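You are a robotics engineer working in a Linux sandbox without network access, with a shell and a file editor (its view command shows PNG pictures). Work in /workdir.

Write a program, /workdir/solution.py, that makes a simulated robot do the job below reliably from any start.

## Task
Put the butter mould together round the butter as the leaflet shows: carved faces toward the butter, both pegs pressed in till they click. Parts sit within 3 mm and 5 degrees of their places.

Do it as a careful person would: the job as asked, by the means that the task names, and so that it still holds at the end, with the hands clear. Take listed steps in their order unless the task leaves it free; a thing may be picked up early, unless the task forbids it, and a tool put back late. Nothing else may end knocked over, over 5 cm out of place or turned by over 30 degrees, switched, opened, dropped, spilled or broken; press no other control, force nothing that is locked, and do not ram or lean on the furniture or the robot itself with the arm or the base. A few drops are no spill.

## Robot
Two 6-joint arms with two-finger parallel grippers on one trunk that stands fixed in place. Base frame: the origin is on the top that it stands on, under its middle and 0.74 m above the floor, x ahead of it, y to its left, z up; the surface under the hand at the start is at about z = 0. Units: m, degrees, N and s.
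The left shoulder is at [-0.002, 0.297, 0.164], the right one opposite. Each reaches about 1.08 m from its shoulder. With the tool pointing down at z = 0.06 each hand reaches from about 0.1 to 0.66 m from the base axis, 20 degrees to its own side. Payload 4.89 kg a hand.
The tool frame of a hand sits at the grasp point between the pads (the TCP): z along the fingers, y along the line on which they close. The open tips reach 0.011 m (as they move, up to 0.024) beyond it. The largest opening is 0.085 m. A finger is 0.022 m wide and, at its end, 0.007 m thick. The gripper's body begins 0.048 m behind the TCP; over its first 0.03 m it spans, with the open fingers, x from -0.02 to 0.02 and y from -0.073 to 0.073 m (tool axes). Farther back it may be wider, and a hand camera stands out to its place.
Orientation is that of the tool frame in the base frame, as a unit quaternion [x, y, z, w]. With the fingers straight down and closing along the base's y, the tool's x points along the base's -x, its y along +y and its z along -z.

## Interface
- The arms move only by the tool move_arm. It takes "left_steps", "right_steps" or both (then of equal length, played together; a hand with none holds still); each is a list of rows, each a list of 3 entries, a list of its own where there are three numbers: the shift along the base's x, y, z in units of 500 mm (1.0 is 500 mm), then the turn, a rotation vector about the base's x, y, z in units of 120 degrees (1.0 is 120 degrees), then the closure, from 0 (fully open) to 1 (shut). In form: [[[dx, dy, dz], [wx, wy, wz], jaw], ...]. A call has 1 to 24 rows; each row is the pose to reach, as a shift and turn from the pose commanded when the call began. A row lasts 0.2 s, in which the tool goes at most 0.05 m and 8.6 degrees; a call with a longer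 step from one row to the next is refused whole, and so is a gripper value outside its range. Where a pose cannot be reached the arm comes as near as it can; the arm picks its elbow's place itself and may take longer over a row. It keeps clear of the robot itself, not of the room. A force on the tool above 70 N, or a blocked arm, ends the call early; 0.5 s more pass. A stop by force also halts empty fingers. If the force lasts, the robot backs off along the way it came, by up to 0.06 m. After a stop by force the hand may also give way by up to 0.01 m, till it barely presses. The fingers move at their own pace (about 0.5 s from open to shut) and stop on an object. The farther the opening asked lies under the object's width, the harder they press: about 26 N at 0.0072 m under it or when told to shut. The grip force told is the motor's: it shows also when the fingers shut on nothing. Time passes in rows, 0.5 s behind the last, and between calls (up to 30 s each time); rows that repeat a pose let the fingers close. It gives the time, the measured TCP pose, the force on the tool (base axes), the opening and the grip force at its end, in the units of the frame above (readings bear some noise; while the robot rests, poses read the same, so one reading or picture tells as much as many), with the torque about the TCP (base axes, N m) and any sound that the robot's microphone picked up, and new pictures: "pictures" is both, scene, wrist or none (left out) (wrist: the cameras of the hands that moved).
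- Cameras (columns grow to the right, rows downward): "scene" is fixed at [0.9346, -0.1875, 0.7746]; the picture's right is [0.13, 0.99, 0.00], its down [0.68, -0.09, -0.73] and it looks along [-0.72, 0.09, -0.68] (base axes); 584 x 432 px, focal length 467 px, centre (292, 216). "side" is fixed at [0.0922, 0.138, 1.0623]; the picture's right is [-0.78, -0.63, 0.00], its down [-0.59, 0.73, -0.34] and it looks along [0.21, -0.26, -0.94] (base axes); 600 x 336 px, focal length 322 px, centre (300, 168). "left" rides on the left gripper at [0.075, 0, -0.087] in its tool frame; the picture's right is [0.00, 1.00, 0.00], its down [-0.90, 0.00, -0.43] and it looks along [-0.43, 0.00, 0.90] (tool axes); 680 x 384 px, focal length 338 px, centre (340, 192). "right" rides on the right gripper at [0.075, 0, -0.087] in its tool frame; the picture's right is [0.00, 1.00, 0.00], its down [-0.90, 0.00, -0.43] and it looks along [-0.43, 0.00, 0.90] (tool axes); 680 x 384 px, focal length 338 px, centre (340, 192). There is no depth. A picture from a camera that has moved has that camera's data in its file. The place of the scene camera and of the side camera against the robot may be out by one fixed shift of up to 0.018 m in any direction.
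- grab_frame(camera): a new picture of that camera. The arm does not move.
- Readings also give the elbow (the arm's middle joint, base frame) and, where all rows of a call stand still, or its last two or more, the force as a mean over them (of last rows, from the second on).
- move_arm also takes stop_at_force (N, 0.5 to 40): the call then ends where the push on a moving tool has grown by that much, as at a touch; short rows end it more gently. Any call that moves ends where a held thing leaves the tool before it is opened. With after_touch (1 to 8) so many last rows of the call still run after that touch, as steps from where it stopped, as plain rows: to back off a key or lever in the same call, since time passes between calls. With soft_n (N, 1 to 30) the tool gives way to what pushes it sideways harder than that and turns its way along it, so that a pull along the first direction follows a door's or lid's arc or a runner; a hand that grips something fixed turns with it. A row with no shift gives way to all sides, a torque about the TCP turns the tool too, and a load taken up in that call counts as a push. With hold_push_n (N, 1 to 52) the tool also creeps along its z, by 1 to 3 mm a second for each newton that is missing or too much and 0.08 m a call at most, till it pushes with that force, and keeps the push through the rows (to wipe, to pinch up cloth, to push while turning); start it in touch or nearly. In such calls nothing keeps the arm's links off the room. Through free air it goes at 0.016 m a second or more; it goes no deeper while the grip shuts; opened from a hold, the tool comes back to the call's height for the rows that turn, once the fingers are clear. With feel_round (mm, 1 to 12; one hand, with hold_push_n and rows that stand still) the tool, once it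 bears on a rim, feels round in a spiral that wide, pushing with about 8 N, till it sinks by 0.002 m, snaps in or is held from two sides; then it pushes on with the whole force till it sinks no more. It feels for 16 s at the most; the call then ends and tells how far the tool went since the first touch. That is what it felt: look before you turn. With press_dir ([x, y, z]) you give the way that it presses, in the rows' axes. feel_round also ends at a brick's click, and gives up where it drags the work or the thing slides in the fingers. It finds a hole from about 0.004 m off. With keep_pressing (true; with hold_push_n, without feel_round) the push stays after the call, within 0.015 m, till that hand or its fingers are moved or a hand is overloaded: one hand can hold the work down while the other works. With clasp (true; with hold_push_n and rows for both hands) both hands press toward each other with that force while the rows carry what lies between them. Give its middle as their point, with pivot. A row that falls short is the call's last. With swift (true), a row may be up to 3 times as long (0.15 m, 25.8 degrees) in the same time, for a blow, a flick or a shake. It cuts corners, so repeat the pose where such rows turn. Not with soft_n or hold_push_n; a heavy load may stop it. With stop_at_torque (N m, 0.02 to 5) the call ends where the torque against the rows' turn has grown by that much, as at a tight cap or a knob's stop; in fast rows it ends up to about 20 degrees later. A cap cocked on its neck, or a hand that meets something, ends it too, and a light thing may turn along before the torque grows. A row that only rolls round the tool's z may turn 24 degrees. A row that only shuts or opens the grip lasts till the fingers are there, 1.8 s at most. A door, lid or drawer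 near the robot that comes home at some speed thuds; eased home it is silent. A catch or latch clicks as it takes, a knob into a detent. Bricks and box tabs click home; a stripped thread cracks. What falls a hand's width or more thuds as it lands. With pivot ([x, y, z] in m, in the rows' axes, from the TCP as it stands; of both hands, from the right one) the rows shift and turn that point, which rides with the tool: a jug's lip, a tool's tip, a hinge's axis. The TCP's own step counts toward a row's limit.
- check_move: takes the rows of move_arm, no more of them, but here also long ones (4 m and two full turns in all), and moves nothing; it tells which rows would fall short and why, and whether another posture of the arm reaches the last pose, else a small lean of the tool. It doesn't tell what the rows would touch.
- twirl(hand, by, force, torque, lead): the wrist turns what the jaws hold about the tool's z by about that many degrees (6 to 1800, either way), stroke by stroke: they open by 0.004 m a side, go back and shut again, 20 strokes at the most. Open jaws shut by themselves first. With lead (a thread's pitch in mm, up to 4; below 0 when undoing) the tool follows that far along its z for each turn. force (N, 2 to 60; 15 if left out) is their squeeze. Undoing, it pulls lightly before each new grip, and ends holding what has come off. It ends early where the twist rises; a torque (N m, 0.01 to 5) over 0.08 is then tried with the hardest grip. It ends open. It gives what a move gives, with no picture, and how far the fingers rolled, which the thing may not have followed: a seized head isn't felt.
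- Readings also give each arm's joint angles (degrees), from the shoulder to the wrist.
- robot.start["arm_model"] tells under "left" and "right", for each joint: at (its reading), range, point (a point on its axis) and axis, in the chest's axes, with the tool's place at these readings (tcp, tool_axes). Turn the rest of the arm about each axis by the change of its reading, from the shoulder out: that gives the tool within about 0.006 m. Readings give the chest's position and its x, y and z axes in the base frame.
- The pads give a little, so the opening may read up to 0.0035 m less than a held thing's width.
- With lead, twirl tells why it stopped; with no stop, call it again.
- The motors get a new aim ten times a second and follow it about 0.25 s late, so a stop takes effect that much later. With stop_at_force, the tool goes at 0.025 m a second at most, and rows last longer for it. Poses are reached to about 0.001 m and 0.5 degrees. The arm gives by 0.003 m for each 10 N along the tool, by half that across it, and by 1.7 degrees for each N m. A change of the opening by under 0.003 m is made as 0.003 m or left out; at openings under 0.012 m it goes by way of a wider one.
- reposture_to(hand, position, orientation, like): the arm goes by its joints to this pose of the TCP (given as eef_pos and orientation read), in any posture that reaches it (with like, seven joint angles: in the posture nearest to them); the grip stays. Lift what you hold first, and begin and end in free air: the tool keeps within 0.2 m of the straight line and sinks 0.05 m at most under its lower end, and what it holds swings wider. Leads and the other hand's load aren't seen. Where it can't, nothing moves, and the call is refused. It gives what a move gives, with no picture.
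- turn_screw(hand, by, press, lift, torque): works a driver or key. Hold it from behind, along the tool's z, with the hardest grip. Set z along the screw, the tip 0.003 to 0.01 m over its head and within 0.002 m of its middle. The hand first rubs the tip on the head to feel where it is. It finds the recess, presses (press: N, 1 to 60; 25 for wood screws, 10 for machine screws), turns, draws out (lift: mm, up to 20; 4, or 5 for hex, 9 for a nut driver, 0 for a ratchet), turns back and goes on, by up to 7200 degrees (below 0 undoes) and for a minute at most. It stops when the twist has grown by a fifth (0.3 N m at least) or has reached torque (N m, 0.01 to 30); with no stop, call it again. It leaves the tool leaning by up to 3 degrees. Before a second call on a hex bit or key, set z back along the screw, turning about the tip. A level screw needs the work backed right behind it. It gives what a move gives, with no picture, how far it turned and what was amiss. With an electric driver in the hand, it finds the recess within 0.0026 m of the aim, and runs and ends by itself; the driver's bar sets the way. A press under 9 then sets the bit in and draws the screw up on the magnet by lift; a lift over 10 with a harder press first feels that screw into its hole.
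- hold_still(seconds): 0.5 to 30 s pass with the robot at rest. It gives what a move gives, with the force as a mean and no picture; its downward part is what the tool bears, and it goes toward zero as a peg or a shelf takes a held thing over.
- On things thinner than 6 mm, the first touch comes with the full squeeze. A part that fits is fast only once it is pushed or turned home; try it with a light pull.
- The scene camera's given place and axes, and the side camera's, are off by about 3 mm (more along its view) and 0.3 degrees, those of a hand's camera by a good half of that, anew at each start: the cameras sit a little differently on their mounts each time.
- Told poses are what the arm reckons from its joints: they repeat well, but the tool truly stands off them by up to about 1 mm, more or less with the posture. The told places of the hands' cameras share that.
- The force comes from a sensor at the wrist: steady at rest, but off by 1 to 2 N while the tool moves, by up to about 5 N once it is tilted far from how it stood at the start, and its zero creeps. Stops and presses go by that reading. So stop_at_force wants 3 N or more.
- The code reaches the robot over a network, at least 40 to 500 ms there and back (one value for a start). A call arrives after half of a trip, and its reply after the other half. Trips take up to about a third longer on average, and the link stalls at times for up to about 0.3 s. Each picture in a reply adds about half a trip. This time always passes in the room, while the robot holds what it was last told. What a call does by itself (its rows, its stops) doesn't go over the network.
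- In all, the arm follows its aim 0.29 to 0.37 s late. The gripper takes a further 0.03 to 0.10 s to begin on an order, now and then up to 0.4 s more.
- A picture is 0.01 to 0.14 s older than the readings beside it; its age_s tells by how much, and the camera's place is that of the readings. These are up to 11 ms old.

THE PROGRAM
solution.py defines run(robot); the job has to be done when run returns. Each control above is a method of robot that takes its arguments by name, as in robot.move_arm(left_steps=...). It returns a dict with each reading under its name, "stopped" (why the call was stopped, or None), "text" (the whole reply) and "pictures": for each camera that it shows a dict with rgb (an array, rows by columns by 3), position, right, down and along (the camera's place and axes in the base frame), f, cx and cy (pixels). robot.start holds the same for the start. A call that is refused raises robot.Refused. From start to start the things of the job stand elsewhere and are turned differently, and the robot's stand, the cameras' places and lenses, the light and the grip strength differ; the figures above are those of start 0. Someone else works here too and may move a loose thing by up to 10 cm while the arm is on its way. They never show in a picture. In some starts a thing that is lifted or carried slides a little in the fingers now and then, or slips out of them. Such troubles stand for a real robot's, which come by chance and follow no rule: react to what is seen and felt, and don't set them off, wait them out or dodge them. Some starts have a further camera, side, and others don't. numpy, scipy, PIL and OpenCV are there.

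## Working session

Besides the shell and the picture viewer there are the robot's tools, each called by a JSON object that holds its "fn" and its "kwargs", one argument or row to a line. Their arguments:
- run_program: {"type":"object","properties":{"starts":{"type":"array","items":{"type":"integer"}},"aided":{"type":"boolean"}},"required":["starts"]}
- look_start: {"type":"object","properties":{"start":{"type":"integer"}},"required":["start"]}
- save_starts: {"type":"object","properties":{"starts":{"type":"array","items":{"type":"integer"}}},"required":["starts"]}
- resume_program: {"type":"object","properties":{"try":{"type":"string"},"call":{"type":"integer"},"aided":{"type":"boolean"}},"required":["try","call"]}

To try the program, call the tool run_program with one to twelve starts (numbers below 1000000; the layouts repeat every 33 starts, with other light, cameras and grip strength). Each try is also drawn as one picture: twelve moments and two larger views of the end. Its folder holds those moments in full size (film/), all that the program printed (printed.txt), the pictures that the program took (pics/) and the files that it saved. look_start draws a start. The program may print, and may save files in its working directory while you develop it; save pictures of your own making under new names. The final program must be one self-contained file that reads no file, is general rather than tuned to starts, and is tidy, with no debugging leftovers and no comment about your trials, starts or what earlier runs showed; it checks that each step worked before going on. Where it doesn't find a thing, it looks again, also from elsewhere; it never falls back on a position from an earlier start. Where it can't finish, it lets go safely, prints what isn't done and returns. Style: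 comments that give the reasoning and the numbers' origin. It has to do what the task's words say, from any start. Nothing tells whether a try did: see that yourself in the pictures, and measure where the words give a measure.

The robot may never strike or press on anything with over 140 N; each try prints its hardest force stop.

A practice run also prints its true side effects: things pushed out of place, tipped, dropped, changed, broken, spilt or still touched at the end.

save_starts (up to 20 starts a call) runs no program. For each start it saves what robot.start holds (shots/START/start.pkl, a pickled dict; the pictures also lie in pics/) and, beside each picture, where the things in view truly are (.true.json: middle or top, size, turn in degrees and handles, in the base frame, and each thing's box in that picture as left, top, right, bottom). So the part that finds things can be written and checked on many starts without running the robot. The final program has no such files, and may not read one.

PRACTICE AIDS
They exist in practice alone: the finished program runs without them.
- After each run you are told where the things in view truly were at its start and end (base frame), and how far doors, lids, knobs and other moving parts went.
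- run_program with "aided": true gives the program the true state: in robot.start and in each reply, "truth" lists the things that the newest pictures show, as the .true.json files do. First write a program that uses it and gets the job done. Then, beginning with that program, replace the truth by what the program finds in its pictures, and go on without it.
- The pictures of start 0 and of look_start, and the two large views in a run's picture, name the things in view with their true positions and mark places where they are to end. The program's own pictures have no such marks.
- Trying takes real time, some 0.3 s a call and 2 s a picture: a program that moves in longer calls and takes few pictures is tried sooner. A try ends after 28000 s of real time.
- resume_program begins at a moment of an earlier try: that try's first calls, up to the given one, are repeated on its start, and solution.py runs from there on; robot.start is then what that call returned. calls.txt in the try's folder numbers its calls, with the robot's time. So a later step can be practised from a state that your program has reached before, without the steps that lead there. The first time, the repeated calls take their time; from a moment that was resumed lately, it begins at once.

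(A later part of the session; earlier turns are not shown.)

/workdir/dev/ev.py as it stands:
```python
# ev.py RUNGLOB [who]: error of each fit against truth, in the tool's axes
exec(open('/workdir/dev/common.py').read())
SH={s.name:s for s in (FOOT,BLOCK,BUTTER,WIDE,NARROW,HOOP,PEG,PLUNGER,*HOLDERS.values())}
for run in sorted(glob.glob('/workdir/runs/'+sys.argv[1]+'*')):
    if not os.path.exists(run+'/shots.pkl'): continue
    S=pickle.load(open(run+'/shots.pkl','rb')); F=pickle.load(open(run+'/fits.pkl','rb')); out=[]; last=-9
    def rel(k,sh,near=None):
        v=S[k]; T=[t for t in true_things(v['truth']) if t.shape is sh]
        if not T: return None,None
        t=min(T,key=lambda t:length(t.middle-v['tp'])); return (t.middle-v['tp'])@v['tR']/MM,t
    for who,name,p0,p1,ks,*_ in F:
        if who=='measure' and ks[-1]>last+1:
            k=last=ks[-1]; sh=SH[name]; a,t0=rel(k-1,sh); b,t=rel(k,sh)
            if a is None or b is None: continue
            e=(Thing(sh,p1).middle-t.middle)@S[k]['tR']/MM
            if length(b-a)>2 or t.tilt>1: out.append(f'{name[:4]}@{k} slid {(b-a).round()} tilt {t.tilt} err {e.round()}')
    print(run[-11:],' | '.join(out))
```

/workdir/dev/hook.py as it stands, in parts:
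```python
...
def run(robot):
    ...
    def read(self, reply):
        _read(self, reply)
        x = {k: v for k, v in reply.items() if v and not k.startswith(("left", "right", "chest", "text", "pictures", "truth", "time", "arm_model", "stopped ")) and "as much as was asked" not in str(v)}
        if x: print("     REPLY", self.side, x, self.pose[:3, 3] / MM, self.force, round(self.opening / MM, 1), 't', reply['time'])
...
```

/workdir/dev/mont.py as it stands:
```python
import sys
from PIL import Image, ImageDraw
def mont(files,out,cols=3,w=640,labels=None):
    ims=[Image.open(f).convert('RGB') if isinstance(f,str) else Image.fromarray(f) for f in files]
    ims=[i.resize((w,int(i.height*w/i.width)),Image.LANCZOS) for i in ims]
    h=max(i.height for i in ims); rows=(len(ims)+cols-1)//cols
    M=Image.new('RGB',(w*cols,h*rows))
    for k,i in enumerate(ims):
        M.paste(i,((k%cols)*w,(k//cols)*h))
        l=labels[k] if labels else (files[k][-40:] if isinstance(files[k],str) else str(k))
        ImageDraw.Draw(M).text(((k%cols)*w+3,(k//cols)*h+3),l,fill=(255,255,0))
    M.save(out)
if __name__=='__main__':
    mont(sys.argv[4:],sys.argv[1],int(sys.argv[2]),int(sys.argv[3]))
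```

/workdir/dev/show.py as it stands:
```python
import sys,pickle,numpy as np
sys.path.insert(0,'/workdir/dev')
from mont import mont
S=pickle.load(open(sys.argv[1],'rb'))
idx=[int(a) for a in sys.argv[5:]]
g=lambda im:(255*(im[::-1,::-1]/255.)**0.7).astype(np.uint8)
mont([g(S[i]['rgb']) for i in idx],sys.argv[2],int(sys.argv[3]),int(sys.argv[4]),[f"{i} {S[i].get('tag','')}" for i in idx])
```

{"fn": "run_program", "kwargs": {
  "starts": [1,2,3,4,5,6,7,8,9,10],
  "aided": true
}}

```text
start 1: the program ran to its end; ended at 375 s after 213 calls; force stops 0; side effects: none; picture: runs/012_start1/film.png
truly, at the start (base frame, m): carved rosette block middle [0.208, -0.266, 0.027], turned 149.0 degrees; cold butter pat middle [0.271, -0.375, 0.035], turned -35.0 degrees; wide mould side middle [0.448, 0.065, 0.057], turned -90.0 degrees; wide mould side middle [0.363, 0.125, 0.057], turned -90.0 degrees; narrow mould side middle [0.448, -0.315, 0.057], turned -90.0 degrees; narrow mould side middle [0.448, -0.415, 0.057], turned -90.0 degrees; mould hoop middle [0.181, 0.136, 0.02], turned 175.0 degrees; butter plunger middle [0.216, -0.019, 0.044], turned -72.0 degrees; locking peg middle [0.34, -0.315, 0.064], turned -90.0 degrees; locking peg middle [0.34, -0.415, 0.064], turned -90.0 degrees; butter mould leaflet middle [0.611, 0.032, 0.133], turned -93.0 degrees; butter mould foot middle [0.35, -0.135, 0.027], turned -90.0 degrees; blue dairy board middle [0.32, -0.135, 0.018], turned -90.0 degrees; yellow t-shirt middle [0.608, -0.295, 0.032], its own corners (two of the hem, then the upper outer ends) [[0.547, -0.298, 0.002], [0.601, -0.292, 0.001], [0.642, -0.396, 0.001], [0.558, -0.217, 0.001]], the middle of its top edge [0.691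, -0.304, 0.003], 19% lying open; folded green t-shirt middle [0.595, -0.62, 0.031], turned 91.0 degrees; folded blue t-shirt middle [0.585, -0.624, 0.01], turned 89.0 degrees
truly, at the end (base frame, m): carved rosette block middle [0.35, -0.135, 0.039], turned 90.0 degrees; cold butter pat middle [0.351, -0.133, 0.077], turned -90.0 degrees; wide mould side middle [0.314, -0.135, 0.075], turned 90.0 degrees; wide mould side middle [0.386, -0.135, 0.075], turned -89.0 degrees; narrow mould side middle [0.35, -0.181, 0.075], turned 180.0 degrees; narrow mould side middle [0.457, -0.417, 0.056], turned -90.0 degrees; mould hoop middle [0.181, 0.136, 0.02], turned 175.0 degrees; butter plunger middle [0.216, -0.019, 0.044], turned -72.0 degrees; locking peg middle [0.34, -0.315, 0.064], turned -90.0 degrees; locking peg middle [0.34, -0.415, 0.064], turned -90.0 degrees; yellow t-shirt middle [0.608, -0.295, 0.032], its own corners (two of the hem, then the upper outer ends) [[0.547, -0.298, 0.002], [0.601, -0.292, 0.001], [0.642, -0.396, 0.001], [0.558, -0.217, 0.001]], the middle of its top edge [0.691, -0.304, 0.003], 19% lying open; folded green t-shirt middle [0.595, -0.62, 0.031], turned 91.0 degrees; folded blue t-shirt middle [0.585, -0.624, 0.01], turned 89.0 degrees; butter mould foot middle [0.35, -0.135, 0.027], turned -90.0 degrees; blue dairy board middle [0.32, -0.135, 0.018], turned -90.0 degrees
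SETBACK narrow side stopped in row 4 (right hand): the held thing left the tool; the commanded pose is now the measured one

start 2: the program ran to its end; ended at 559 s after 364 calls; force stops 0; side effects: none; picture: runs/012_start2/film.png
truly, at the start (base frame, m): carved rosette block middle [0.19, -0.256, 0.027], turned -153.0 degrees; cold butter pat middle [0.22, -0.36, 0.035], turned -90.0 degrees; wide mould side middle [0.448, 0.065, 0.057], turned -90.0 degrees; wide mould side middle [0.363, 0.125, 0.057], turned -90.0 degrees; narrow mould side middle [0.448, -0.315, 0.057], turned -90.0 degrees; narrow mould side middle [0.448, -0.415, 0.057], turned -90.0 degrees; mould hoop middle [0.199, 0.123, 0.02], turned 149.0 degrees; butter plunger middle [0.148, -0.09, 0.041], turned 6.0 degrees; locking peg middle [0.34, -0.315, 0.064], turned -90.0 degrees; locking peg middle [0.34, -0.415, 0.064], turned -90.0 degrees; butter mould leaflet middle [0.619, 0.057, 0.133], turned -97.0 degrees; folded green t-shirt middle [0.595, -0.62, 0.031], turned 91.0 degrees; butter mould foot middle [0.35, -0.135, 0.027], turned -90.0 degrees; folded blue t-shirt middle [0.585, -0.624, 0.01], turned 89.0 degrees; yellow t-shirt middle [0.608, -0.295, 0.032], its own corners (two of the hem, then the upper outer ends) [[0.547, -0.298, 0.002], [0.601, -0.292, 0.001], [0.642, -0.396, 0.001], [0.558, -0.217, 0.001]], the middle of its top edge [0.691, -0.304, 0.003], 19% lying open; blue dairy board middle [0.32, -0.135, 0.018], turned -90.0 degrees
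truly, at the end (base frame, m): carved rosette block middle [0.35, -0.135, 0.039], turned -90.0 degrees; cold butter pat middle [0.351, -0.134, 0.077], turned -90.0 degrees; wide mould side middle [0.386, -0.135, 0.075], turned -90.0 degrees; wide mould side middle [0.314, -0.135, 0.075], turned 90.0 degrees; narrow mould side middle [0.35, -0.089, 0.075], turned 0.0 degrees; narrow mould side middle [0.351, -0.181, 0.075], turned -180.0 degrees; mould hoop middle [0.35, -0.134, 0.098], turned -90.0 degrees; butter plunger middle [0.35, -0.135, 0.131], turned 89.0 degrees; locking peg middle [0.35, -0.213, 0.076], turned -75.0 degrees; locking peg middle [0.35, -0.057, 0.076], turned -66.0 degrees; butter mould foot middle [0.35, -0.135, 0.027], turned -90.0 degrees; blue dairy board middle [0.32, -0.135, 0.018], turned -90.0 degrees; butter mould leaflet middle [0.619, 0.057, 0.133], turned -97.0 degrees; yellow t-shirt middle [0.608, -0.295, 0.032], its own corners (two of the hem, then the upper outer ends) [[0.547, -0.298, 0.002], [0.601, -0.292, 0.001], [0.642, -0.396, 0.001], [0.558, -0.217, 0.001]], the middle of its top edge [0.691, -0.304, 0.003], 19% lying open

start 3: the program ran to its end; ended at 371 s after 214 calls; force stops 0; side effects: bm butter broken; picture: runs/012_start3/film.png
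truly, at the start (base frame, m): carved rosette block middle [0.227, -0.187, 0.027], turned -164.0 degrees; cold butter pat middle [0.262, -0.348, 0.035], turned -34.0 degrees; wide mould side middle [0.448, 0.065, 0.057], turned -90.0 degrees; wide mould side middle [0.363, 0.125, 0.057], turned -90.0 degrees; narrow mould side middle [0.448, -0.315, 0.057], turned -90.0 degrees; narrow mould side middle [0.448, -0.415, 0.057], turned -90.0 degrees; mould hoop middle [0.18, 0.129, 0.02], turned 106.0 degrees; butter plunger middle [0.236, -0.042, 0.044], turned -105.0 degrees; locking peg middle [0.34, -0.315, 0.064], turned -90.0 degrees; locking peg middle [0.34, -0.415, 0.064], turned -90.0 degrees; butter mould leaflet middle [0.612, 0.039, 0.133], turned -93.0 degrees; folded green t-shirt middle [0.595, -0.62, 0.031], turned 91.0 degrees; folded blue t-shirt middle [0.585, -0.624, 0.01], turned 89.0 degrees; yellow t-shirt middle [0.608, -0.295, 0.032], its own corners (two of the hem, then the upper outer ends) [[0.547, -0.298, 0.002], [0.601, -0.293, 0.001], [0.642, -0.396, 0.001], [0.558, -0.217, 0.001]], the middle of its top edge [0.691, -0.304, 0.003], 19% lying open; butter mould foot middle [0.35, -0.135, 0.027], turned -90.0 degrees
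truly, at the end (base frame, m): carved rosette block middle [0.35, -0.135, 0.039], turned 90.0 degrees; cold butter pat middle [0.261, -0.349, 0.035], turned -34.0 degrees; wide mould side middle [0.387, -0.135, 0.075], turned -90.0 degrees; wide mould side middle [0.314, -0.135, 0.075], turned 90.0 degrees; narrow mould side middle [0.351, -0.089, 0.075], turned 0.0 degrees; narrow mould side middle [0.448, -0.229, 0.04], turned -57.0 degrees; mould hoop middle [0.18, 0.129, 0.02], turned 106.0 degrees; butter plunger middle [0.236, -0.042, 0.044], turned -105.0 degrees; locking peg middle [0.34, -0.315, 0.064], turned -90.0 degrees; locking peg middle [0.34, -0.415, 0.064], turned -90.0 degrees; butter mould foot middle [0.35, -0.135, 0.027], turned -90.0 degrees; blue dairy board middle [0.32, -0.135, 0.018], turned -90.0 degrees; yellow t-shirt middle [0.608, -0.295, 0.032], its own corners (two of the hem, then the upper outer ends) [[0.547, -0.298, 0.002], [0.601, -0.293, 0.001], [0.642, -0.396, 0.001], [0.558, -0.217, 0.001]], the middle of its top edge [0.691, -0.304, 0.003], 19% lying open; butter mould leaflet middle [0.612, 0.039, 0.133], turned -93.0 degrees
SETBACK narrow side stopped in row 13 (right hand): the held thing left the tool; the commanded pose is now the measured one

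start 4: the program ran to its end; ended at 641 s after 384 calls; force stops 0; side effects: none; picture: runs/012_start4/film.png
truly, at the start (base frame, m): carved rosette block middle [0.19, -0.256, 0.027], turned -137.0 degrees; cold butter pat middle [0.271, -0.435, 0.035], turned 117.0 degrees; wide mould side middle [0.448, 0.065, 0.057], turned -90.0 degrees; wide mould side middle [0.363, 0.125, 0.057], turned -90.0 degrees; narrow mould side middle [0.448, -0.315, 0.057], turned -90.0 degrees; narrow mould side middle [0.448, -0.415, 0.057], turned -90.0 degrees; mould hoop middle [0.197, 0.183, 0.019], turned -23.0 degrees; butter plunger middle [0.206, -0.144, 0.044], turned 26.0 degrees; locking peg middle [0.34, -0.315, 0.064], turned -90.0 degrees; locking peg middle [0.34, -0.415, 0.064], turned -90.0 degrees; yellow t-shirt middle [0.608, -0.295, 0.032], its own corners (two of the hem, then the upper outer ends) [[0.547, -0.298, 0.002], [0.601, -0.292, 0.001], [0.642, -0.396, 0.001], [0.558, -0.217, 0.001]], the middle of its top edge [0.691, -0.304, 0.003], 19% lying open; butter mould foot middle [0.35, -0.135, 0.027], turned -90.0 degrees; butter mould leaflet middle [0.607, 0.054, 0.133], turned -90.0 degrees; folded green t-shirt middle [0.595, -0.62, 0.031], turned 91.0 degrees; blue dairy board middle [0.32, -0.135, 0.018], turned -90.0 degrees; folded blue t-shirt middle [0.585, -0.624, 0.01], turned 89.0 degrees
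truly, at the end (base frame, m): carved rosette block middle [0.349, -0.136, 0.039], turned -90.0 degrees; cold butter pat middle [0.35, -0.138, 0.077], turned 90.0 degrees; wide mould side middle [0.313, -0.136, 0.075], turned 90.0 degrees; wide mould side middle [0.396, -0.135, 0.074], turned -90.0 degrees; narrow mould side middle [0.349, -0.183, 0.075], turned 180.0 degrees; narrow mould side middle [0.349, -0.092, 0.075], turned -1.0 degrees; mould hoop middle [0.393, -0.059, 0.081], turned 160.0 degrees; butter plunger middle [0.349, -0.139, 0.141], turned 90.0 degrees; locking peg middle [0.35, -0.057, 0.076], turned -79.0 degrees; locking peg middle [0.35, -0.213, 0.076], turned -68.0 degrees; butter mould foot middle [0.35, -0.135, 0.027], turned -90.0 degrees; blue dairy board middle [0.32, -0.135, 0.018], turned -90.0 degrees; butter mould leaflet middle [0.607, 0.054, 0.133], turned -90.0 degrees; yellow t-shirt middle [0.608, -0.295, 0.032], its own corners (two of the hem, then the upper outer ends) [[0.547, -0.298, 0.002], [0.601, -0.292, 0.001], [0.642, -0.396, 0.001], [0.558, -0.217, 0.001]], the middle of its top edge [0.691, -0.304, 0.003], 19% lying open

start 5: the program ran to its end; ended at 111 s after 46 calls; force stops 0; side effects: none; picture: runs/012_start5/film.png
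truly, at the start (base frame, m): carved rosette block middle [0.169, -0.234, 0.027], turned 70.0 degrees; cold butter pat middle [0.279, -0.311, 0.035], turned 94.0 degrees; wide mould side middle [0.448, 0.065, 0.057], turned -90.0 degrees; wide mould side middle [0.363, 0.125, 0.057], turned -90.0 degrees; narrow mould side middle [0.448, -0.315, 0.057], turned -90.0 degrees; narrow mould side middle [0.448, -0.415, 0.057], turned -90.0 degrees; mould hoop middle [0.235, 0.095, 0.02], turned -90.0 degrees; butter plunger middle [0.21, -0.085, 0.044], turned -90.0 degrees; locking peg middle [0.34, -0.315, 0.064], turned -90.0 degrees; locking peg middle [0.34, -0.415, 0.064], turned -90.0 degrees; folded green t-shirt middle [0.595, -0.62, 0.031], turned 91.0 degrees; folded blue t-shirt middle [0.585, -0.624, 0.01], turned 89.0 degrees; butter mould foot middle [0.35, -0.135, 0.027], turned -90.0 degrees; yellow t-shirt middle [0.608, -0.295, 0.032], its own corners (two of the hem, then the upper outer ends) [[0.547, -0.298, 0.002], [0.601, -0.293, 0.001], [0.642, -0.396, 0.001], [0.558, -0.217, 0.001]], the middle of its top edge [0.691, -0.304, 0.003], 19% lying open; blue dairy board middle [0.32, -0.135, 0.018], turned -90.0 degrees; butter mould leaflet middle [0.61, 0.141, 0.133], turned -89.0 degrees
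truly, at the end (base frame, m): carved rosette block middle [0.243, -0.192, 0.027], turned 74.0 degrees; cold butter pat middle [0.279, -0.311, 0.035], turned 94.0 degrees; wide mould side middle [0.448, 0.065, 0.057], turned -90.0 degrees; wide mould side middle [0.363, 0.125, 0.057], turned -90.0 degrees; narrow mould side middle [0.448, -0.315, 0.057], turned -90.0 degrees; narrow mould side middle [0.448, -0.415, 0.057], turned -90.0 degrees; mould hoop middle [0.235, 0.095, 0.02], turned -90.0 degrees; butter plunger middle [0.21, -0.085, 0.044], turned -90.0 degrees; locking peg middle [0.34, -0.315, 0.064], turned -90.0 degrees; locking peg middle [0.34, -0.415, 0.064], turned -90.0 degrees; butter mould foot middle [0.35, -0.135, 0.027], turned -90.0 degrees; blue dairy board middle [0.32, -0.135, 0.018], turned -90.0 degrees; yellow t-shirt middle [0.608, -0.295, 0.032], its own corners (two of the hem, then the upper outer ends) [[0.547, -0.298, 0.002], [0.601, -0.293, 0.001], [0.642, -0.396, 0.001], [0.558, -0.217, 0.001]], the middle of its top edge [0.691, -0.304, 0.003], 19% lying open
SETBACK rosette block stopped in row 6 (left hand): the held thing left the tool; the commanded pose is now the measured one

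start 6: the program ran to its end; ended at 549 s after 369 calls; force stops 0; side effects: bm butter broken; picture: runs/012_start6/film.png
truly, at the start (base frame, m): carved rosette block middle [0.246, -0.266, 0.027], turned 87.0 degrees; cold butter pat middle [0.167, -0.322, 0.035], turned 16.0 degrees; wide mould side middle [0.448, 0.065, 0.057], turned -90.0 degrees; wide mould side middle [0.363, 0.125, 0.057], turned -90.0 degrees; narrow mould side middle [0.448, -0.315, 0.057], turned -90.0 degrees; narrow mould side middle [0.448, -0.415, 0.057], turned -90.0 degrees; mould hoop middle [0.227, 0.124, 0.02], turned 8.0 degrees; butter plunger middle [0.179, -0.127, 0.044], turned -19.0 degrees; locking peg middle [0.34, -0.315, 0.064], turned -90.0 degrees; locking peg middle [0.34, -0.415, 0.064], turned -90.0 degrees; butter mould leaflet middle [0.599, 0.062, 0.133], turned -91.0 degrees; butter mould foot middle [0.35, -0.135, 0.027], turned -90.0 degrees; blue dairy board middle [0.32, -0.135, 0.018], turned -90.0 degrees; folded green t-shirt middle [0.595, -0.62, 0.031], turned 91.0 degrees; folded blue t-shirt middle [0.585, -0.624, 0.01], turned 89.0 degrees; yellow t-shirt middle [0.608, -0.295, 0.032], its own corners (two of the hem, then the upper outer ends) [[0.547, -0.298, 0.002], [0.601, -0.292, 0.001], [0.642, -0.396, 0.001], [0.558, -0.217, 0.001]], the middle of its top edge [0.691, -0.304, 0.003], 19% lying open
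truly, at the end (base frame, m): carved rosette block middle [0.351, -0.135, 0.039], turned 90.0 degrees; cold butter pat middle [0.167, -0.322, 0.035], turned 16.0 degrees; wide mould side middle [0.315, -0.134, 0.075], turned 90.0 degrees; wide mould side middle [0.387, -0.134, 0.075], turned -90.0 degrees; narrow mould side middle [0.351, -0.181, 0.075], turned 180.0 degrees; narrow mould side middle [0.352, -0.089, 0.075], turned 0.0 degrees; mould hoop middle [0.352, -0.135, 0.098], turned 90.0 degrees; butter plunger middle [0.351, -0.135, 0.086], turned -90.0 degrees; locking peg middle [0.351, -0.057, 0.076], turned -86.0 degrees; locking peg middle [0.351, -0.213, 0.076], turned -72.0 degrees; butter mould foot middle [0.351, -0.135, 0.027], turned -90.0 degrees; blue dairy board middle [0.32, -0.135, 0.018], turned -90.0 degrees; butter mould leaflet middle [0.599, 0.062, 0.133], turned -91.0 degrees; yellow t-shirt middle [0.608, -0.295, 0.032], its own corners (two of the hem, then the upper outer ends) [[0.547, -0.298, 0.002], [0.601, -0.292, 0.001], [0.642, -0.396, 0.001], [0.558, -0.217, 0.001]], the middle of its top edge [0.691, -0.304, 0.003], 19% lying open

start 7: the program ran to its end; ended at 169 s after 80 calls; force stops 0; side effects: none; picture: runs/012_start7/film.png
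truly, at the start (base frame, m): carved rosette block middle [0.171, -0.239, 0.027], turned -70.0 degrees; cold butter pat middle [0.275, -0.449, 0.035], turned 117.0 degrees; wide mould side middle [0.448, 0.065, 0.057], turned -90.0 degrees; wide mould side middle [0.363, 0.125, 0.057], turned -90.0 degrees; narrow mould side middle [0.448, -0.315, 0.057], turned -90.0 degrees; narrow mould side middle [0.448, -0.415, 0.057], turned -90.0 degrees; mould hoop middle [0.203, 0.147, 0.02], turned 105.0 degrees; butter plunger middle [0.232, -0.061, 0.044], turned 169.0 degrees; locking peg middle [0.34, -0.315, 0.064], turned -90.0 degrees; locking peg middle [0.34, -0.415, 0.064], turned -90.0 degrees; butter mould leaflet middle [0.625, 0.101, 0.133], turned -93.0 degrees; yellow t-shirt middle [0.608, -0.295, 0.032], its own corners (two of the hem, then the upper outer ends) [[0.547, -0.298, 0.002], [0.601, -0.292, 0.001], [0.642, -0.396, 0.001], [0.558, -0.217, 0.001]], the middle of its top edge [0.691, -0.304, 0.003], 19% lying open; folded green t-shirt middle [0.595, -0.62, 0.031], turned 91.0 degrees; folded blue t-shirt middle [0.585, -0.624, 0.01], turned 89.0 degrees; butter mould foot middle [0.35, -0.135, 0.027], turned -90.0 degrees; blue dairy board middle [0.32, -0.135, 0.018], turned -90.0 degrees
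truly, at the end (base frame, m): carved rosette block middle [0.35, -0.135, 0.039], turned -90.0 degrees; cold butter pat middle [0.275, -0.449, 0.035], turned 117.0 degrees; wide mould side middle [0.448, 0.065, 0.057], turned -90.0 degrees; wide mould side middle [0.363, 0.125, 0.057], turned -90.0 degrees; narrow mould side middle [0.448, -0.315, 0.057], turned -90.0 degrees; narrow mould side middle [0.448, -0.415, 0.057], turned -90.0 degrees; mould hoop middle [0.203, 0.147, 0.02], turned 105.0 degrees; butter plunger middle [0.232, -0.061, 0.044], turned 170.0 degrees; locking peg middle [0.34, -0.315, 0.064], turned -90.0 degrees; locking peg middle [0.34, -0.415, 0.064], turned -90.0 degrees; butter mould foot middle [0.35, -0.135, 0.027], turned -90.0 degrees; blue dairy board middle [0.32, -0.135, 0.018], turned -90.0 degrees; folded green t-shirt middle [0.595, -0.62, 0.031], turned 91.0 degrees; yellow t-shirt middle [0.608, -0.295, 0.032], its own corners (two of the hem, then the upper outer ends) [[0.547, -0.298, 0.002], [0.601, -0.292, 0.001], [0.642, -0.396, 0.001], [0.558, -0.217, 0.001]], the middle of its top edge [0.691, -0.304, 0.003], 19% lying open; folded blue t-shirt middle [0.585, -0.624, 0.01], turned 89.0 degrees
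SETBACK butter stopped in row 9 (right hand): the force on the tool changed by as much as was asked; the commanded pose now lies on the row's line, as far along as the tool got

start 8: the program ran to its end; ended at 237 s after 110 calls; force stops 0; side effects: none; picture: runs/012_start8/film.png
truly, at the start (base frame, m): carved rosette block middle [0.187, -0.205, 0.027], turned -95.0 degrees; cold butter pat middle [0.255, -0.355, 0.035], turned 122.0 degrees; wide mould side middle [0.448, 0.065, 0.057], turned -90.0 degrees; wide mould side middle [0.363, 0.125, 0.057], turned -90.0 degrees; narrow mould side middle [0.448, -0.315, 0.057], turned -90.0 degrees; narrow mould side middle [0.448, -0.415, 0.057], turned -90.0 degrees; mould hoop middle [0.212, 0.129, 0.02], turned -140.0 degrees; butter plunger middle [0.229, -0.057, 0.044], turned -137.0 degrees; locking peg middle [0.34, -0.315, 0.064], turned -90.0 degrees; locking peg middle [0.34, -0.415, 0.064], turned -90.0 degrees; butter mould leaflet middle [0.608, 0.143, 0.133], turned -92.0 degrees; yellow t-shirt middle [0.608, -0.295, 0.032], its own corners (two of the hem, then the upper outer ends) [[0.547, -0.298, 0.002], [0.601, -0.292, 0.001], [0.642, -0.396, 0.001], [0.558, -0.217, 0.001]], the middle of its top edge [0.691, -0.304, 0.003], 19% lying open; folded green t-shirt middle [0.595, -0.62, 0.031], turned 91.0 degrees; butter mould foot middle [0.35, -0.135, 0.027], turned -90.0 degrees; folded blue t-shirt middle [0.585, -0.624, 0.01], turned 89.0 degrees; blue dairy board middle [0.32, -0.135, 0.018], turned -90.0 degrees
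truly, at the end (base frame, m): carved rosette block middle [0.35, -0.136, 0.039], turned -90.0 degrees; cold butter pat middle [0.251, -0.358, 0.035], turned 123.0 degrees; wide mould side middle [0.448, 0.065, 0.057], turned -90.0 degrees; wide mould side middle [0.363, 0.125, 0.057], turned -90.0 degrees; narrow mould side middle [0.448, -0.315, 0.057], turned -90.0 degrees; narrow mould side middle [0.448, -0.415, 0.057], turned -90.0 degrees; mould hoop middle [0.212, 0.129, 0.02], turned -140.0 degrees; butter plunger middle [0.229, -0.057, 0.044], turned -136.0 degrees; locking peg middle [0.34, -0.315, 0.064], turned -90.0 degrees; locking peg middle [0.34, -0.415, 0.064], turned -90.0 degrees; butter mould foot middle [0.35, -0.135, 0.027], turned -90.0 degrees; blue dairy board middle [0.32, -0.135, 0.018], turned -90.0 degrees; yellow t-shirt middle [0.608, -0.295, 0.032], its own corners (two of the hem, then the upper outer ends) [[0.547, -0.298, 0.002], [0.601, -0.292, 0.001], [0.642, -0.396, 0.001], [0.558, -0.217, 0.001]], the middle of its top edge [0.691, -0.304, 0.003], 19% lying open
MOVED rosette block
SETBACK butter stopped in row 1 (left hand): the held thing left the tool; the commanded pose is now the measured one

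start 9: the program ran to its end; ended at 158 s after 66 calls; force stops 0; side effects: none; picture: runs/012_start9/film.png
truly, at the start (base frame, m): carved rosette block middle [0.149, -0.216, 0.025], turned -165.0 degrees; cold butter pat middle [0.256, -0.325, 0.035], turned -109.0 degrees; wide mould side middle [0.448, 0.065, 0.057], turned -90.0 degrees; wide mould side middle [0.363, 0.125, 0.057], turned -90.0 degrees; narrow mould side middle [0.448, -0.315, 0.057], turned -90.0 degrees; narrow mould side middle [0.448, -0.415, 0.057], turned -90.0 degrees; mould hoop middle [0.235, 0.095, 0.02], turned -90.0 degrees; butter plunger middle [0.219, -0.059, 0.044], turned -112.0 degrees; locking peg middle [0.34, -0.315, 0.064], turned -90.0 degrees; locking peg middle [0.34, -0.415, 0.064], turned -90.0 degrees; butter mould leaflet middle [0.611, 0.162, 0.133], turned -94.0 degrees; folded green t-shirt middle [0.595, -0.62, 0.031], turned 91.0 degrees; butter mould foot middle [0.35, -0.135, 0.027], turned -90.0 degrees; folded blue t-shirt middle [0.585, -0.624, 0.01], turned 89.0 degrees; yellow t-shirt middle [0.608, -0.295, 0.032], its own corners (two of the hem, then the upper outer ends) [[0.547, -0.298, 0.002], [0.601, -0.292, 0.001], [0.642, -0.396, 0.001], [0.558, -0.217, 0.001]], the middle of its top edge [0.691, -0.304, 0.003], 19% lying open; blue dairy board middle [0.32, -0.135, 0.018], turned -90.0 degrees
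truly, at the end (base frame, m): carved rosette block middle [0.35, -0.135, 0.039], turned -90.0 degrees; cold butter pat middle [0.256, -0.325, 0.035], turned -109.0 degrees; wide mould side middle [0.448, 0.065, 0.057], turned -90.0 degrees; wide mould side middle [0.363, 0.125, 0.057], turned -90.0 degrees; narrow mould side middle [0.448, -0.315, 0.057], turned -90.0 degrees; narrow mould side middle [0.448, -0.415, 0.057], turned -90.0 degrees; mould hoop middle [0.235, 0.095, 0.02], turned -90.0 degrees; butter plunger middle [0.219, -0.059, 0.044], turned -112.0 degrees; locking peg middle [0.34, -0.315, 0.064], turned -90.0 degrees; locking peg middle [0.34, -0.415, 0.064], turned -90.0 degrees; butter mould foot middle [0.35, -0.135, 0.027], turned -90.0 degrees; blue dairy board middle [0.32, -0.135, 0.018], turned -90.0 degrees; yellow t-shirt middle [0.608, -0.295, 0.032], its own corners (two of the hem, then the upper outer ends) [[0.547, -0.298, 0.002], [0.601, -0.292, 0.001], [0.642, -0.396, 0.001], [0.558, -0.217, 0.001]], the middle of its top edge [0.691, -0.304, 0.003], 19% lying open
SETBACK butter the arm fell short

start 10: the program ran to its end; ended at 157 s after 78 calls; force stops 0; side effects: none; picture: runs/012_start10/film.png
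truly, at the start (base frame, m): carved rosette block middle [0.228, -0.25, 0.027], turned -147.0 degrees; cold butter pat middle [0.184, -0.34, 0.035], turned -173.0 degrees; wide mould side middle [0.448, 0.065, 0.057], turned -90.0 degrees; wide mould side middle [0.363, 0.125, 0.057], turned -90.0 degrees; narrow mould side middle [0.448, -0.315, 0.057], turned -90.0 degrees; narrow mould side middle [0.448, -0.415, 0.057], turned -90.0 degrees; mould hoop middle [0.183, 0.131, 0.02], turned -73.0 degrees; butter plunger middle [0.207, -0.151, 0.044], turned -106.0 degrees; locking peg middle [0.34, -0.315, 0.064], turned -90.0 degrees; locking peg middle [0.34, -0.415, 0.064], turned -90.0 degrees; butter mould leaflet middle [0.616, 0.078, 0.133], turned -87.0 degrees; folded green t-shirt middle [0.595, -0.62, 0.031], turned 91.0 degrees; butter mould foot middle [0.35, -0.135, 0.027], turned -90.0 degrees; folded blue t-shirt middle [0.585, -0.624, 0.01], turned 89.0 degrees; blue dairy board middle [0.32, -0.135, 0.018], turned -90.0 degrees; yellow t-shirt middle [0.608, -0.295, 0.032], its own corners (two of the hem, then the upper outer ends) [[0.547, -0.298, 0.002], [0.601, -0.293, 0.001], [0.642, -0.396, 0.001], [0.558, -0.217, 0.001]], the middle of its top edge [0.691, -0.304, 0.003], 19% lying open
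truly, at the end (base frame, m): carved rosette block middle [0.35, -0.135, 0.039], turned -90.0 degrees; cold butter pat middle [0.244, -0.264, 0.035], turned -141.0 degrees; wide mould side middle [0.448, 0.065, 0.057], turned -90.0 degrees; wide mould side middle [0.363, 0.125, 0.057], turned -90.0 degrees; narrow mould side middle [0.448, -0.315, 0.057], turned -90.0 degrees; narrow mould side middle [0.448, -0.415, 0.057], turned -90.0 degrees; mould hoop middle [0.183, 0.131, 0.02], turned -73.0 degrees; butter plunger middle [0.207, -0.151, 0.044], turned -106.0 degrees; locking peg middle [0.34, -0.315, 0.064], turned -90.0 degrees; locking peg middle [0.34, -0.415, 0.064], turned -90.0 degrees; butter mould foot middle [0.35, -0.135, 0.027], turned -90.0 degrees; blue dairy board middle [0.32, -0.135, 0.018], turned -90.0 degrees; yellow t-shirt middle [0.608, -0.295, 0.032], its own corners (two of the hem, then the upper outer ends) [[0.547, -0.298, 0.002], [0.601, -0.293, 0.001], [0.642, -0.396, 0.001], [0.558, -0.217, 0.001]], the middle of its top edge [0.691, -0.304, 0.003], 19% lying open
SETBACK butter stopped in row 9 (left hand): the held thing left the tool; the commanded pose is now the measured one
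```

```bash
cd /workdir && python dev/ev.py 012; grep -h "REPLY\|SHORT" runs/012*/log.txt | grep -v snap | cut -c1-260
```

```text
/012_start1 wide@27 slid [0. 1. 8.] tilt 0 err [ 2. -1. -7.]
012_start10 
/012_start2 
/012_start3 butt@20 slid [-213.  -91.   54.] tilt 0 err [213.  92. -53.]
/012_start4 rose@13 slid [ 0.  1. -0.] tilt 2 err [-0. -0.  1.] | narr@41 slid [-0.  0. -1.] tilt 4 err [ 0. -0. -2.] | hoop@55 slid [-1. -7.  7.] tilt 5 err [ 0. -1.  0.]
/012_start5 
/012_start6 butt@20 slid [-187. -183.   55.] tilt 0 err [187. 182. -51.] | wide@27 slid [1. 2. 5.] tilt 0 err [ 1. -1. -4.] | narr@41 slid [ 1. -0.  5.] tilt 1 err [ 1. -1. -2.] | peg@62 slid [ 1. -1.  0.] tilt 2 err [-3. -1.  3.] | peg@69 slid [ 0. -0.  0.] tilt 3 err [-2. -1.  2.]
/012_start7 
/012_start8 
/012_start9 
     REPLY right {'stopped': 'stopped in row 4 (right hand): the held thing left the tool; the commanded pose is now the measured one'} [ 442.8 -415.   141.2] [ 0.   0.  -0.1] 0.0 t 373.2
     REPLY left {'stopped': 'stopped in row 9 (left hand): the held thing left the tool; the commanded pose is now the measured one', 'heard': 'thud'} [ 282.9 -216.6  173.6] [-0.1 -0.7  0.7] 48.1 t 155.5
     REPLY left {'stopped': 'stopped in row 2 (left hand): the held thing left the tool; the commanded pose is now the measured one'} [ 262.2 -350.    47.8] [0.4 0.5 0.5] 48.8 t 174.4
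     REPLY right {'stopped': 'stopped in row 13 (right hand): the held thing left the tool; the commanded pose is now the measured one', 'heard': 'thud'} [ 371.5 -231.1  242.6] [ 0.4 -0.6 -0.3] 0.0 t 369.6
     REPLY left {'head pan, tilt': [-14.2, 61.3]} [388.7 -21.  339.4] [0. 0. 0.] 85.2 t 0.0
     REPLY right {'head pan, tilt': [-14.2, 61.3]} [ 554.9 -502.7  319.8] [0. 0. 0.] 85.2 t 0.0
     REPLY left {'head pan, tilt': [-14.2, 61.3]} [404.  580.9 339.6] [0.3 0.1 0.2] 85.2 t 4.5
     REPLY right {'head pan, tilt': [-14.2, 61.3]} [ 320.3 -549.7  269.7] [-0.2 -0.1  0. ] 85.2 t 8.3
     REPLY right {'head pan, tilt': [-14.2, 61.3]} [ 299.5 -360.3  270.9] [-0.9  0.1 -0.5] 85.2 t 11.7
     REPLY right {'head pan, tilt': [-14.2, 61.3]} [ 320.3 -300.1  269.5] [-0.9 -0.6 -0.5] 85.2 t 16.7
     REPLY right {'head pan, tilt': [-14.2, 61.3]} [ 352.9 -151.8  269.8] [-0.1 -0.6 -0.1] 85.2 t 22.4
     REPLY right {'head pan, tilt': [-14.2, 61.3]} [ 359.8 -119.8  270.4] [-0.3 -0.6  0.4] 85.2 t 24.2
     REPLY right {'head pan, tilt': [-14.2, 61.3]} [ 300.  -150.7  269.9] [-0.3  0.1  0.1] 85.2 t 29.2
     REPLY right {'head pan, tilt': [-14.2, 61.3]} [ 271.6 -724.5  339.7] [ 0.1  0.3 -0.1] 85.2 t 34.8
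     REPLY right {'head pan, tilt': [-14.2, 61.3]} [-183.5 -711.   340.7] [ 0.  -0.1 -0.2] 85.2 t 39.3
     REPLY left {'head pan, tilt': [-14.2, 61.3]} [404.2 580.2 340.6] [0.5 0.1 0.5] 85.2 t 40.4
     REPLY left {'head pan, tilt': [-14.2, 61.3]} [300.3 250.  269.6] [0.5 0.3 0.6] 85.2 t 45.2
     REPLY left {'head pan, tilt': [-14.2, 61.3]} [300.1  79.8 269.8] [0.5 0.7 0.2] 85.2 t 48.9
     REPLY left {'head pan, tilt': [-14.2, 61.3]} [320.3  20.7 270.1] [0.3 0.9 0.2] 85.2 t 54.5
     REPLY left {'head pan, tilt': [-14.2, 61.3]} [ 335.7 -106.4  270.3] [ 0.2  0.7 -0.3] 85.2 t 60.1
     REPLY left {'head pan, tilt': [-14.2, 61.3]} [ 340.1 -140.3  269.7] [0.5 1.1 0.3] 85.2 t 62.1
     REPLY left {'head pan, tilt': [-14.2, 61.3]} [ 280.  -170.   270.1] [0.7 0.2 0.3] 85.2 t 67.1
     REPLY left {'head pan, tilt': [-14.2, 61.3]} [ 168.5 -235.1  170. ] [0.  0.3 0.7] 85.2 t 93.1
     REPLY left {'head pan, tilt': [-14.2, 61.3]} [ 168.9 -234.3   94.8] [0.2 0.3 0.5] 75.3 t 95.5
     REPLY left {'head pan, tilt': [-14.2, 61.3]} [ 169.6 -234.6   93.1] [0.3 0.5 0.4] 75.3 t 96.4
     REPLY left {'head pan, tilt': [-14.2, 61.3]} [ 168.7 -234.4   94.2] [0.5 0.2 0.1] 75.3 t 97.3
     REPLY left {'head pan, tilt': [-14.2, 61.3]} [ 169.1 -235.4   83.3] [ 0.2 -0.1  0. ] 75.3 t 98.3
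     REPLY left {'head pan, tilt': [-14.2, 61.3]} [ 169.1 -235.1   49.2] [0.5 0.4 0.6] 75.3 t 100.8
     REPLY left {'head pan, tilt': [-14.2, 61.3]} [ 169.3 -235.1   48.1] [0.3 0.6 0.8] 75.3 t 101.6
     REPLY left {'head pan, tilt': [-14.2, 61.3]} [ 169.2 -234.9   48.9] [0.5 0.  0.2] 75.3 t 102.5
     REPLY left {'head pan, tilt': [-14.2, 61.3]} [ 169.1 -235.3   48.1] [0.4 0.3 0.5] 75.3 t 103.4
     REPLY left {'head pan, tilt': [-14.2, 61.3]} [ 169.1 -235.1   48.3] [0.3 0.8 0.6] 54.3 t 104.9
     REPLY left {'head pan, tilt': [-14.2, 61.3]} [ 169.6 -234.9   78. ] [ 0.3  0.5 -0.6] 54.3 t 106.5
     REPLY left {'head pan, tilt': [-14.2, 61.3]} [ 169.5 -235.   174.6] [ 0.8  0.  -0.9] 54.3 t 108.1
     REPLY left {'stopped': 'stopped in row 6 (left hand): the held thing left the tool; the commanded pose is now the measured one', 'head pan, tilt': [-14.2, 61.3], 'heard': 'thud'} [ 302.  -160.6  172.9] [0. 1. 0.] 44.7 t 109.8
     REPLY left {'head pan, tilt': [-14.2, 61.3]} [ 302.1 -160.3  260.1] [-0.1  0.1 -0.4] 44.7 t 111.1
     REPLY left {'stopped': 'stopped in row 2 (left hand): the held thing left the tool; the commanded pose is now the measured one'} [ 165.9 -322.2   45. ] [-0.5 -0.1  0. ] 50.4 t 140.1
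     REPLY left {'stopped': 'stopped in row 1 (left hand): the held thing left the tool; the commanded pose is now the measured one'} [ 254.4 -355.1   54. ] [-0.2  0.  -0.3] 50.8 t 234.4
     REPLY left {'heard': 'thud'} [ 254.2 -355.1  200.1] [ 0.2  0.2 -0.4] 48.0 t 236.4
  SHORT left [ 246.8 -345.   176.1] [ 244.6 -358.1  167.6] [69.1, 52.4, 0.0, 36.6, 78.1, 98.4, -37.2]
```

```bash
cd /workdir && sed -i 's/"arm_model", "stopped "/"arm_model", "stopped ", "head"/' dev/hook.py; for s in 3 6 7 8 10 1 2 4; do echo "== $s"; grep -A3 "pick butter v\[.*,\|pick butter v\[.* " runs/012_start$s/log.txt | grep -v "head pan\|find_foot" | cut -c1-200 | head -5; done; grep -h "check" runs/012*/log.txt | cut -c1-300 | head -8; python dev/show.py runs/012_start3/shots.pkl /tmp/a.png 3 500 18 19 20;  python dev/show.py runs/012_start6/shots.pkl /tmp/b.png 3 500 18 19 20; python dev/show.py runs/012_start7/shots.pkl /tmp/c.png 3 500 18 19 20; python dev/show.py runs/012_start8/shots.pkl /tmp/d.png 3 500 -4 -3 -2; python dev/mont.py /tmp/m.png 1 1500 /tmp/[abcd].png
```

```text
== 3
     pick butter v[17] e0.92 c1.00 n70 moved [-0.3 -0.9 -0.7] [-0.2  1.4 -0.3]
     pick butter v[17, 18] e0.93 c1.00 n138 moved [ 0.2 -0.2 -0.6] [-0.1  0.  -0. ]
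     REPLY left {'stopped': 'stopped in row 2 (left hand): the held thing left the tool; the commanded pose is now the measured one'} [ 262.2 -350.    47.8] [0.4 0.5 0.5] 48.8 t 174.4
     left grip 49.0 -> 48.8 F0.1 [0.4 0.5 0.5] t 174.4
     measure butter v[20] e0.21 c0.00 n44 moved [-1.4  0.1 -0.3] [-0.   0.3 -0. ]
== 6
     pick butter v[17] e0.94 c1.00 n70 moved [ 1.7 -1.7  0.4] [-0.6  1.8 -0.3]
     pick butter v[17, 18] e0.94 c1.00 n136 moved [-0.3  0.2 -0.2] [-0.   0.8  0.1]
     REPLY left {'stopped': 'stopped in row 2 (left hand): the held thing left the tool; the commanded pose is now the measured one'} [ 165.9 -322.2   45. ] [-0.5 -0.1  0. ] 50.4 t 140.1
     left grip 49.0 -> 50.4 F0.0 [-0.5 -0.1  0. ] t 140.1
     measure butter v[20] e0.24 c0.00 n43 moved [-0.9  0.2 -0.4] [-0.   0.4 -0. ]
== 7
     pick butter v[17] e0.92 c1.00 n50 moved [ 0.  -0.4  0.5] [ 0.1 -0.1  0.4]
     pick butter v[17, 18] e0.88 c1.00 n120 moved [-0.3  0.1 -0.4] [ 0.2  0.3 -0.1]
SETBACK butter stopped in row 9 (right hand): the force on the tool changed by as much as was asked; the commanded pose now lies on the row's line, as far along as the tool got
cpu 25
== 8
     pick butter v[29] e0.91 c1.00 n70 moved [0.8 1.8 0.4] [ 0.3 -0.8  0.1]
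     pick butter v[29, 30] e0.86 c1.00 n138 moved [-0.5 -0.  -0.1] [-0.2  0.5  0. ]
     left grip 49.0 -> 48.4 F24.8 [ 0.1  0.2 -0.1] t 233.5
     REPLY left {'stopped': 'stopped in row 1 (left hand): the held thing left the tool; the commanded pose is now the measured one'} [ 254.4 -355.1   54. ] [-0.2  0.  -0.3] 50.8 t 234.4
SETBACK butter stopped in row 1 (left hand): the held thing left the tool; the commanded pose is now the measured one
== 10
     pick butter v[17] e0.93 c1.00 n70 moved [ 0.1  0.1 -0.5] [ 0.7 -1.1 -0.1]
     pick butter v[17, 18] e0.94 c1.00 n136 moved [ 0.2  0.1 -0.7] [ 0.1 -0.9  0. ]
     left grip 49.0 -> 50.0 F4.5 [0.  0.4 1.3] t 149.5
     REPLY left {'stopped': 'stopped in row 9 (left hand): the held thing left the tool; the commanded pose is now the measured one', 'heard': 'thud'} [ 282.9 -216.6  173.6] [-0.1 -0.7  0.7] 48.1 t 15
SETBACK butter stopped in row 9 (left hand): the held thing left the tool; the commanded pose is now the measured one
== 1
     pick butter v[17] e0.91 c1.00 n70 moved [-0.1 -0.  -0.4] [-1.5  1.1  0. ]
     pick butter v[17, 18] e0.91 c1.00 n138 moved [-0.1 -0.6 -0.7] [-0.6  0.1 -0.1]
     left grip 49.0 -> 50.5 F3.1 [-0.2  0.3  0.8] t 174.1
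     measure butter v[20] e0.71 c0.95 n46 moved [ 1.7 -0.6 -3.9] [ 0.  -0.7  0.2]
== 2
     pick butter v[17] e0.93 c1.00 n70 moved [ 1.   0.4 -0.4] [ 0.1 -0.3 -0.1]
     pick butter v[17, 18] e0.95 c1.00 n138 moved [ 0.2  0.  -0.4] [ 0.1  0.  -0. ]
     left grip 49.0 -> 50.0 F3.8 [ 0.5 -0.2  0.8] t 145.4
     measure butter v[20] e0.60 c0.97 n44 moved [ 1.4 -0.8 -1. ] [0.1 0.2 0.1]
== 4
     pick butter v[17] e0.92 c1.00 n50 moved [0.4 0.3 0.4] [ 0.3 -0.4  0.4]
     pick butter v[17, 18] e0.81 c0.99 n120 moved [ 0.6  0.3 -0.6] [ 0.4 -0.9 -0.1]
     right grip 69.0 -> 69.9 F2.5 [ 0.5  0.6 20.1] t 191.3
     measure butter v[20] e0.90 c1.00 n48 moved [ 0.3  0.5 -1.6] [-1.4  0.1 -0.1]
     check 8 right hand would fall short: row 3, 4 (row 3: the arm would meet the robot's body; short by 0.08 m and 0.0 degrees; another posture of the arm reaches the last pose)
     check 7 right hand would fall short: row 3, 4 (row 3: the arm would meet the robot's body; short by 0.08 m and 0.0 degrees; another posture of the arm reaches the last pose)
     check 8 left hand would fall short: row 4, 5 (row 4: the arm would meet the other arm; short by 0.062 m and 0.0 degrees; another posture of the arm reaches the last pose)
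     check 11 left hand would fall short: row 4, 5, 6, 7 (row 4: joint 6 at its end (1 is at the shoulder); short by 0.016 m and 67.0 degrees; another posture of the arm reaches the last pose)
     check 8 right hand would fall short: row 3, 4 (row 3: the arm would meet the robot's body; short by 0.067 m and 0.0 degrees; another posture of the arm reaches the last pose)
     check 11 left hand would fall short: row 4, 5, 6, 7 (row 4: joint 6 at its end (1 is at the shoulder); short by 0.016 m and 67.0 degrees; another posture of the arm reaches the last pose)
     check 7 right hand would fall short: row 3 (row 3: the arm would meet the robot's body; short by 0.014 m and 0.0 degrees; another posture of the arm reaches the last pose)
     check 8 right hand would fall short: row 3, 7, 8 (row 3: the arm would meet the robot's body; short by 0.014 m and 0.0 degrees; another posture of the arm reaches the last pose)
```

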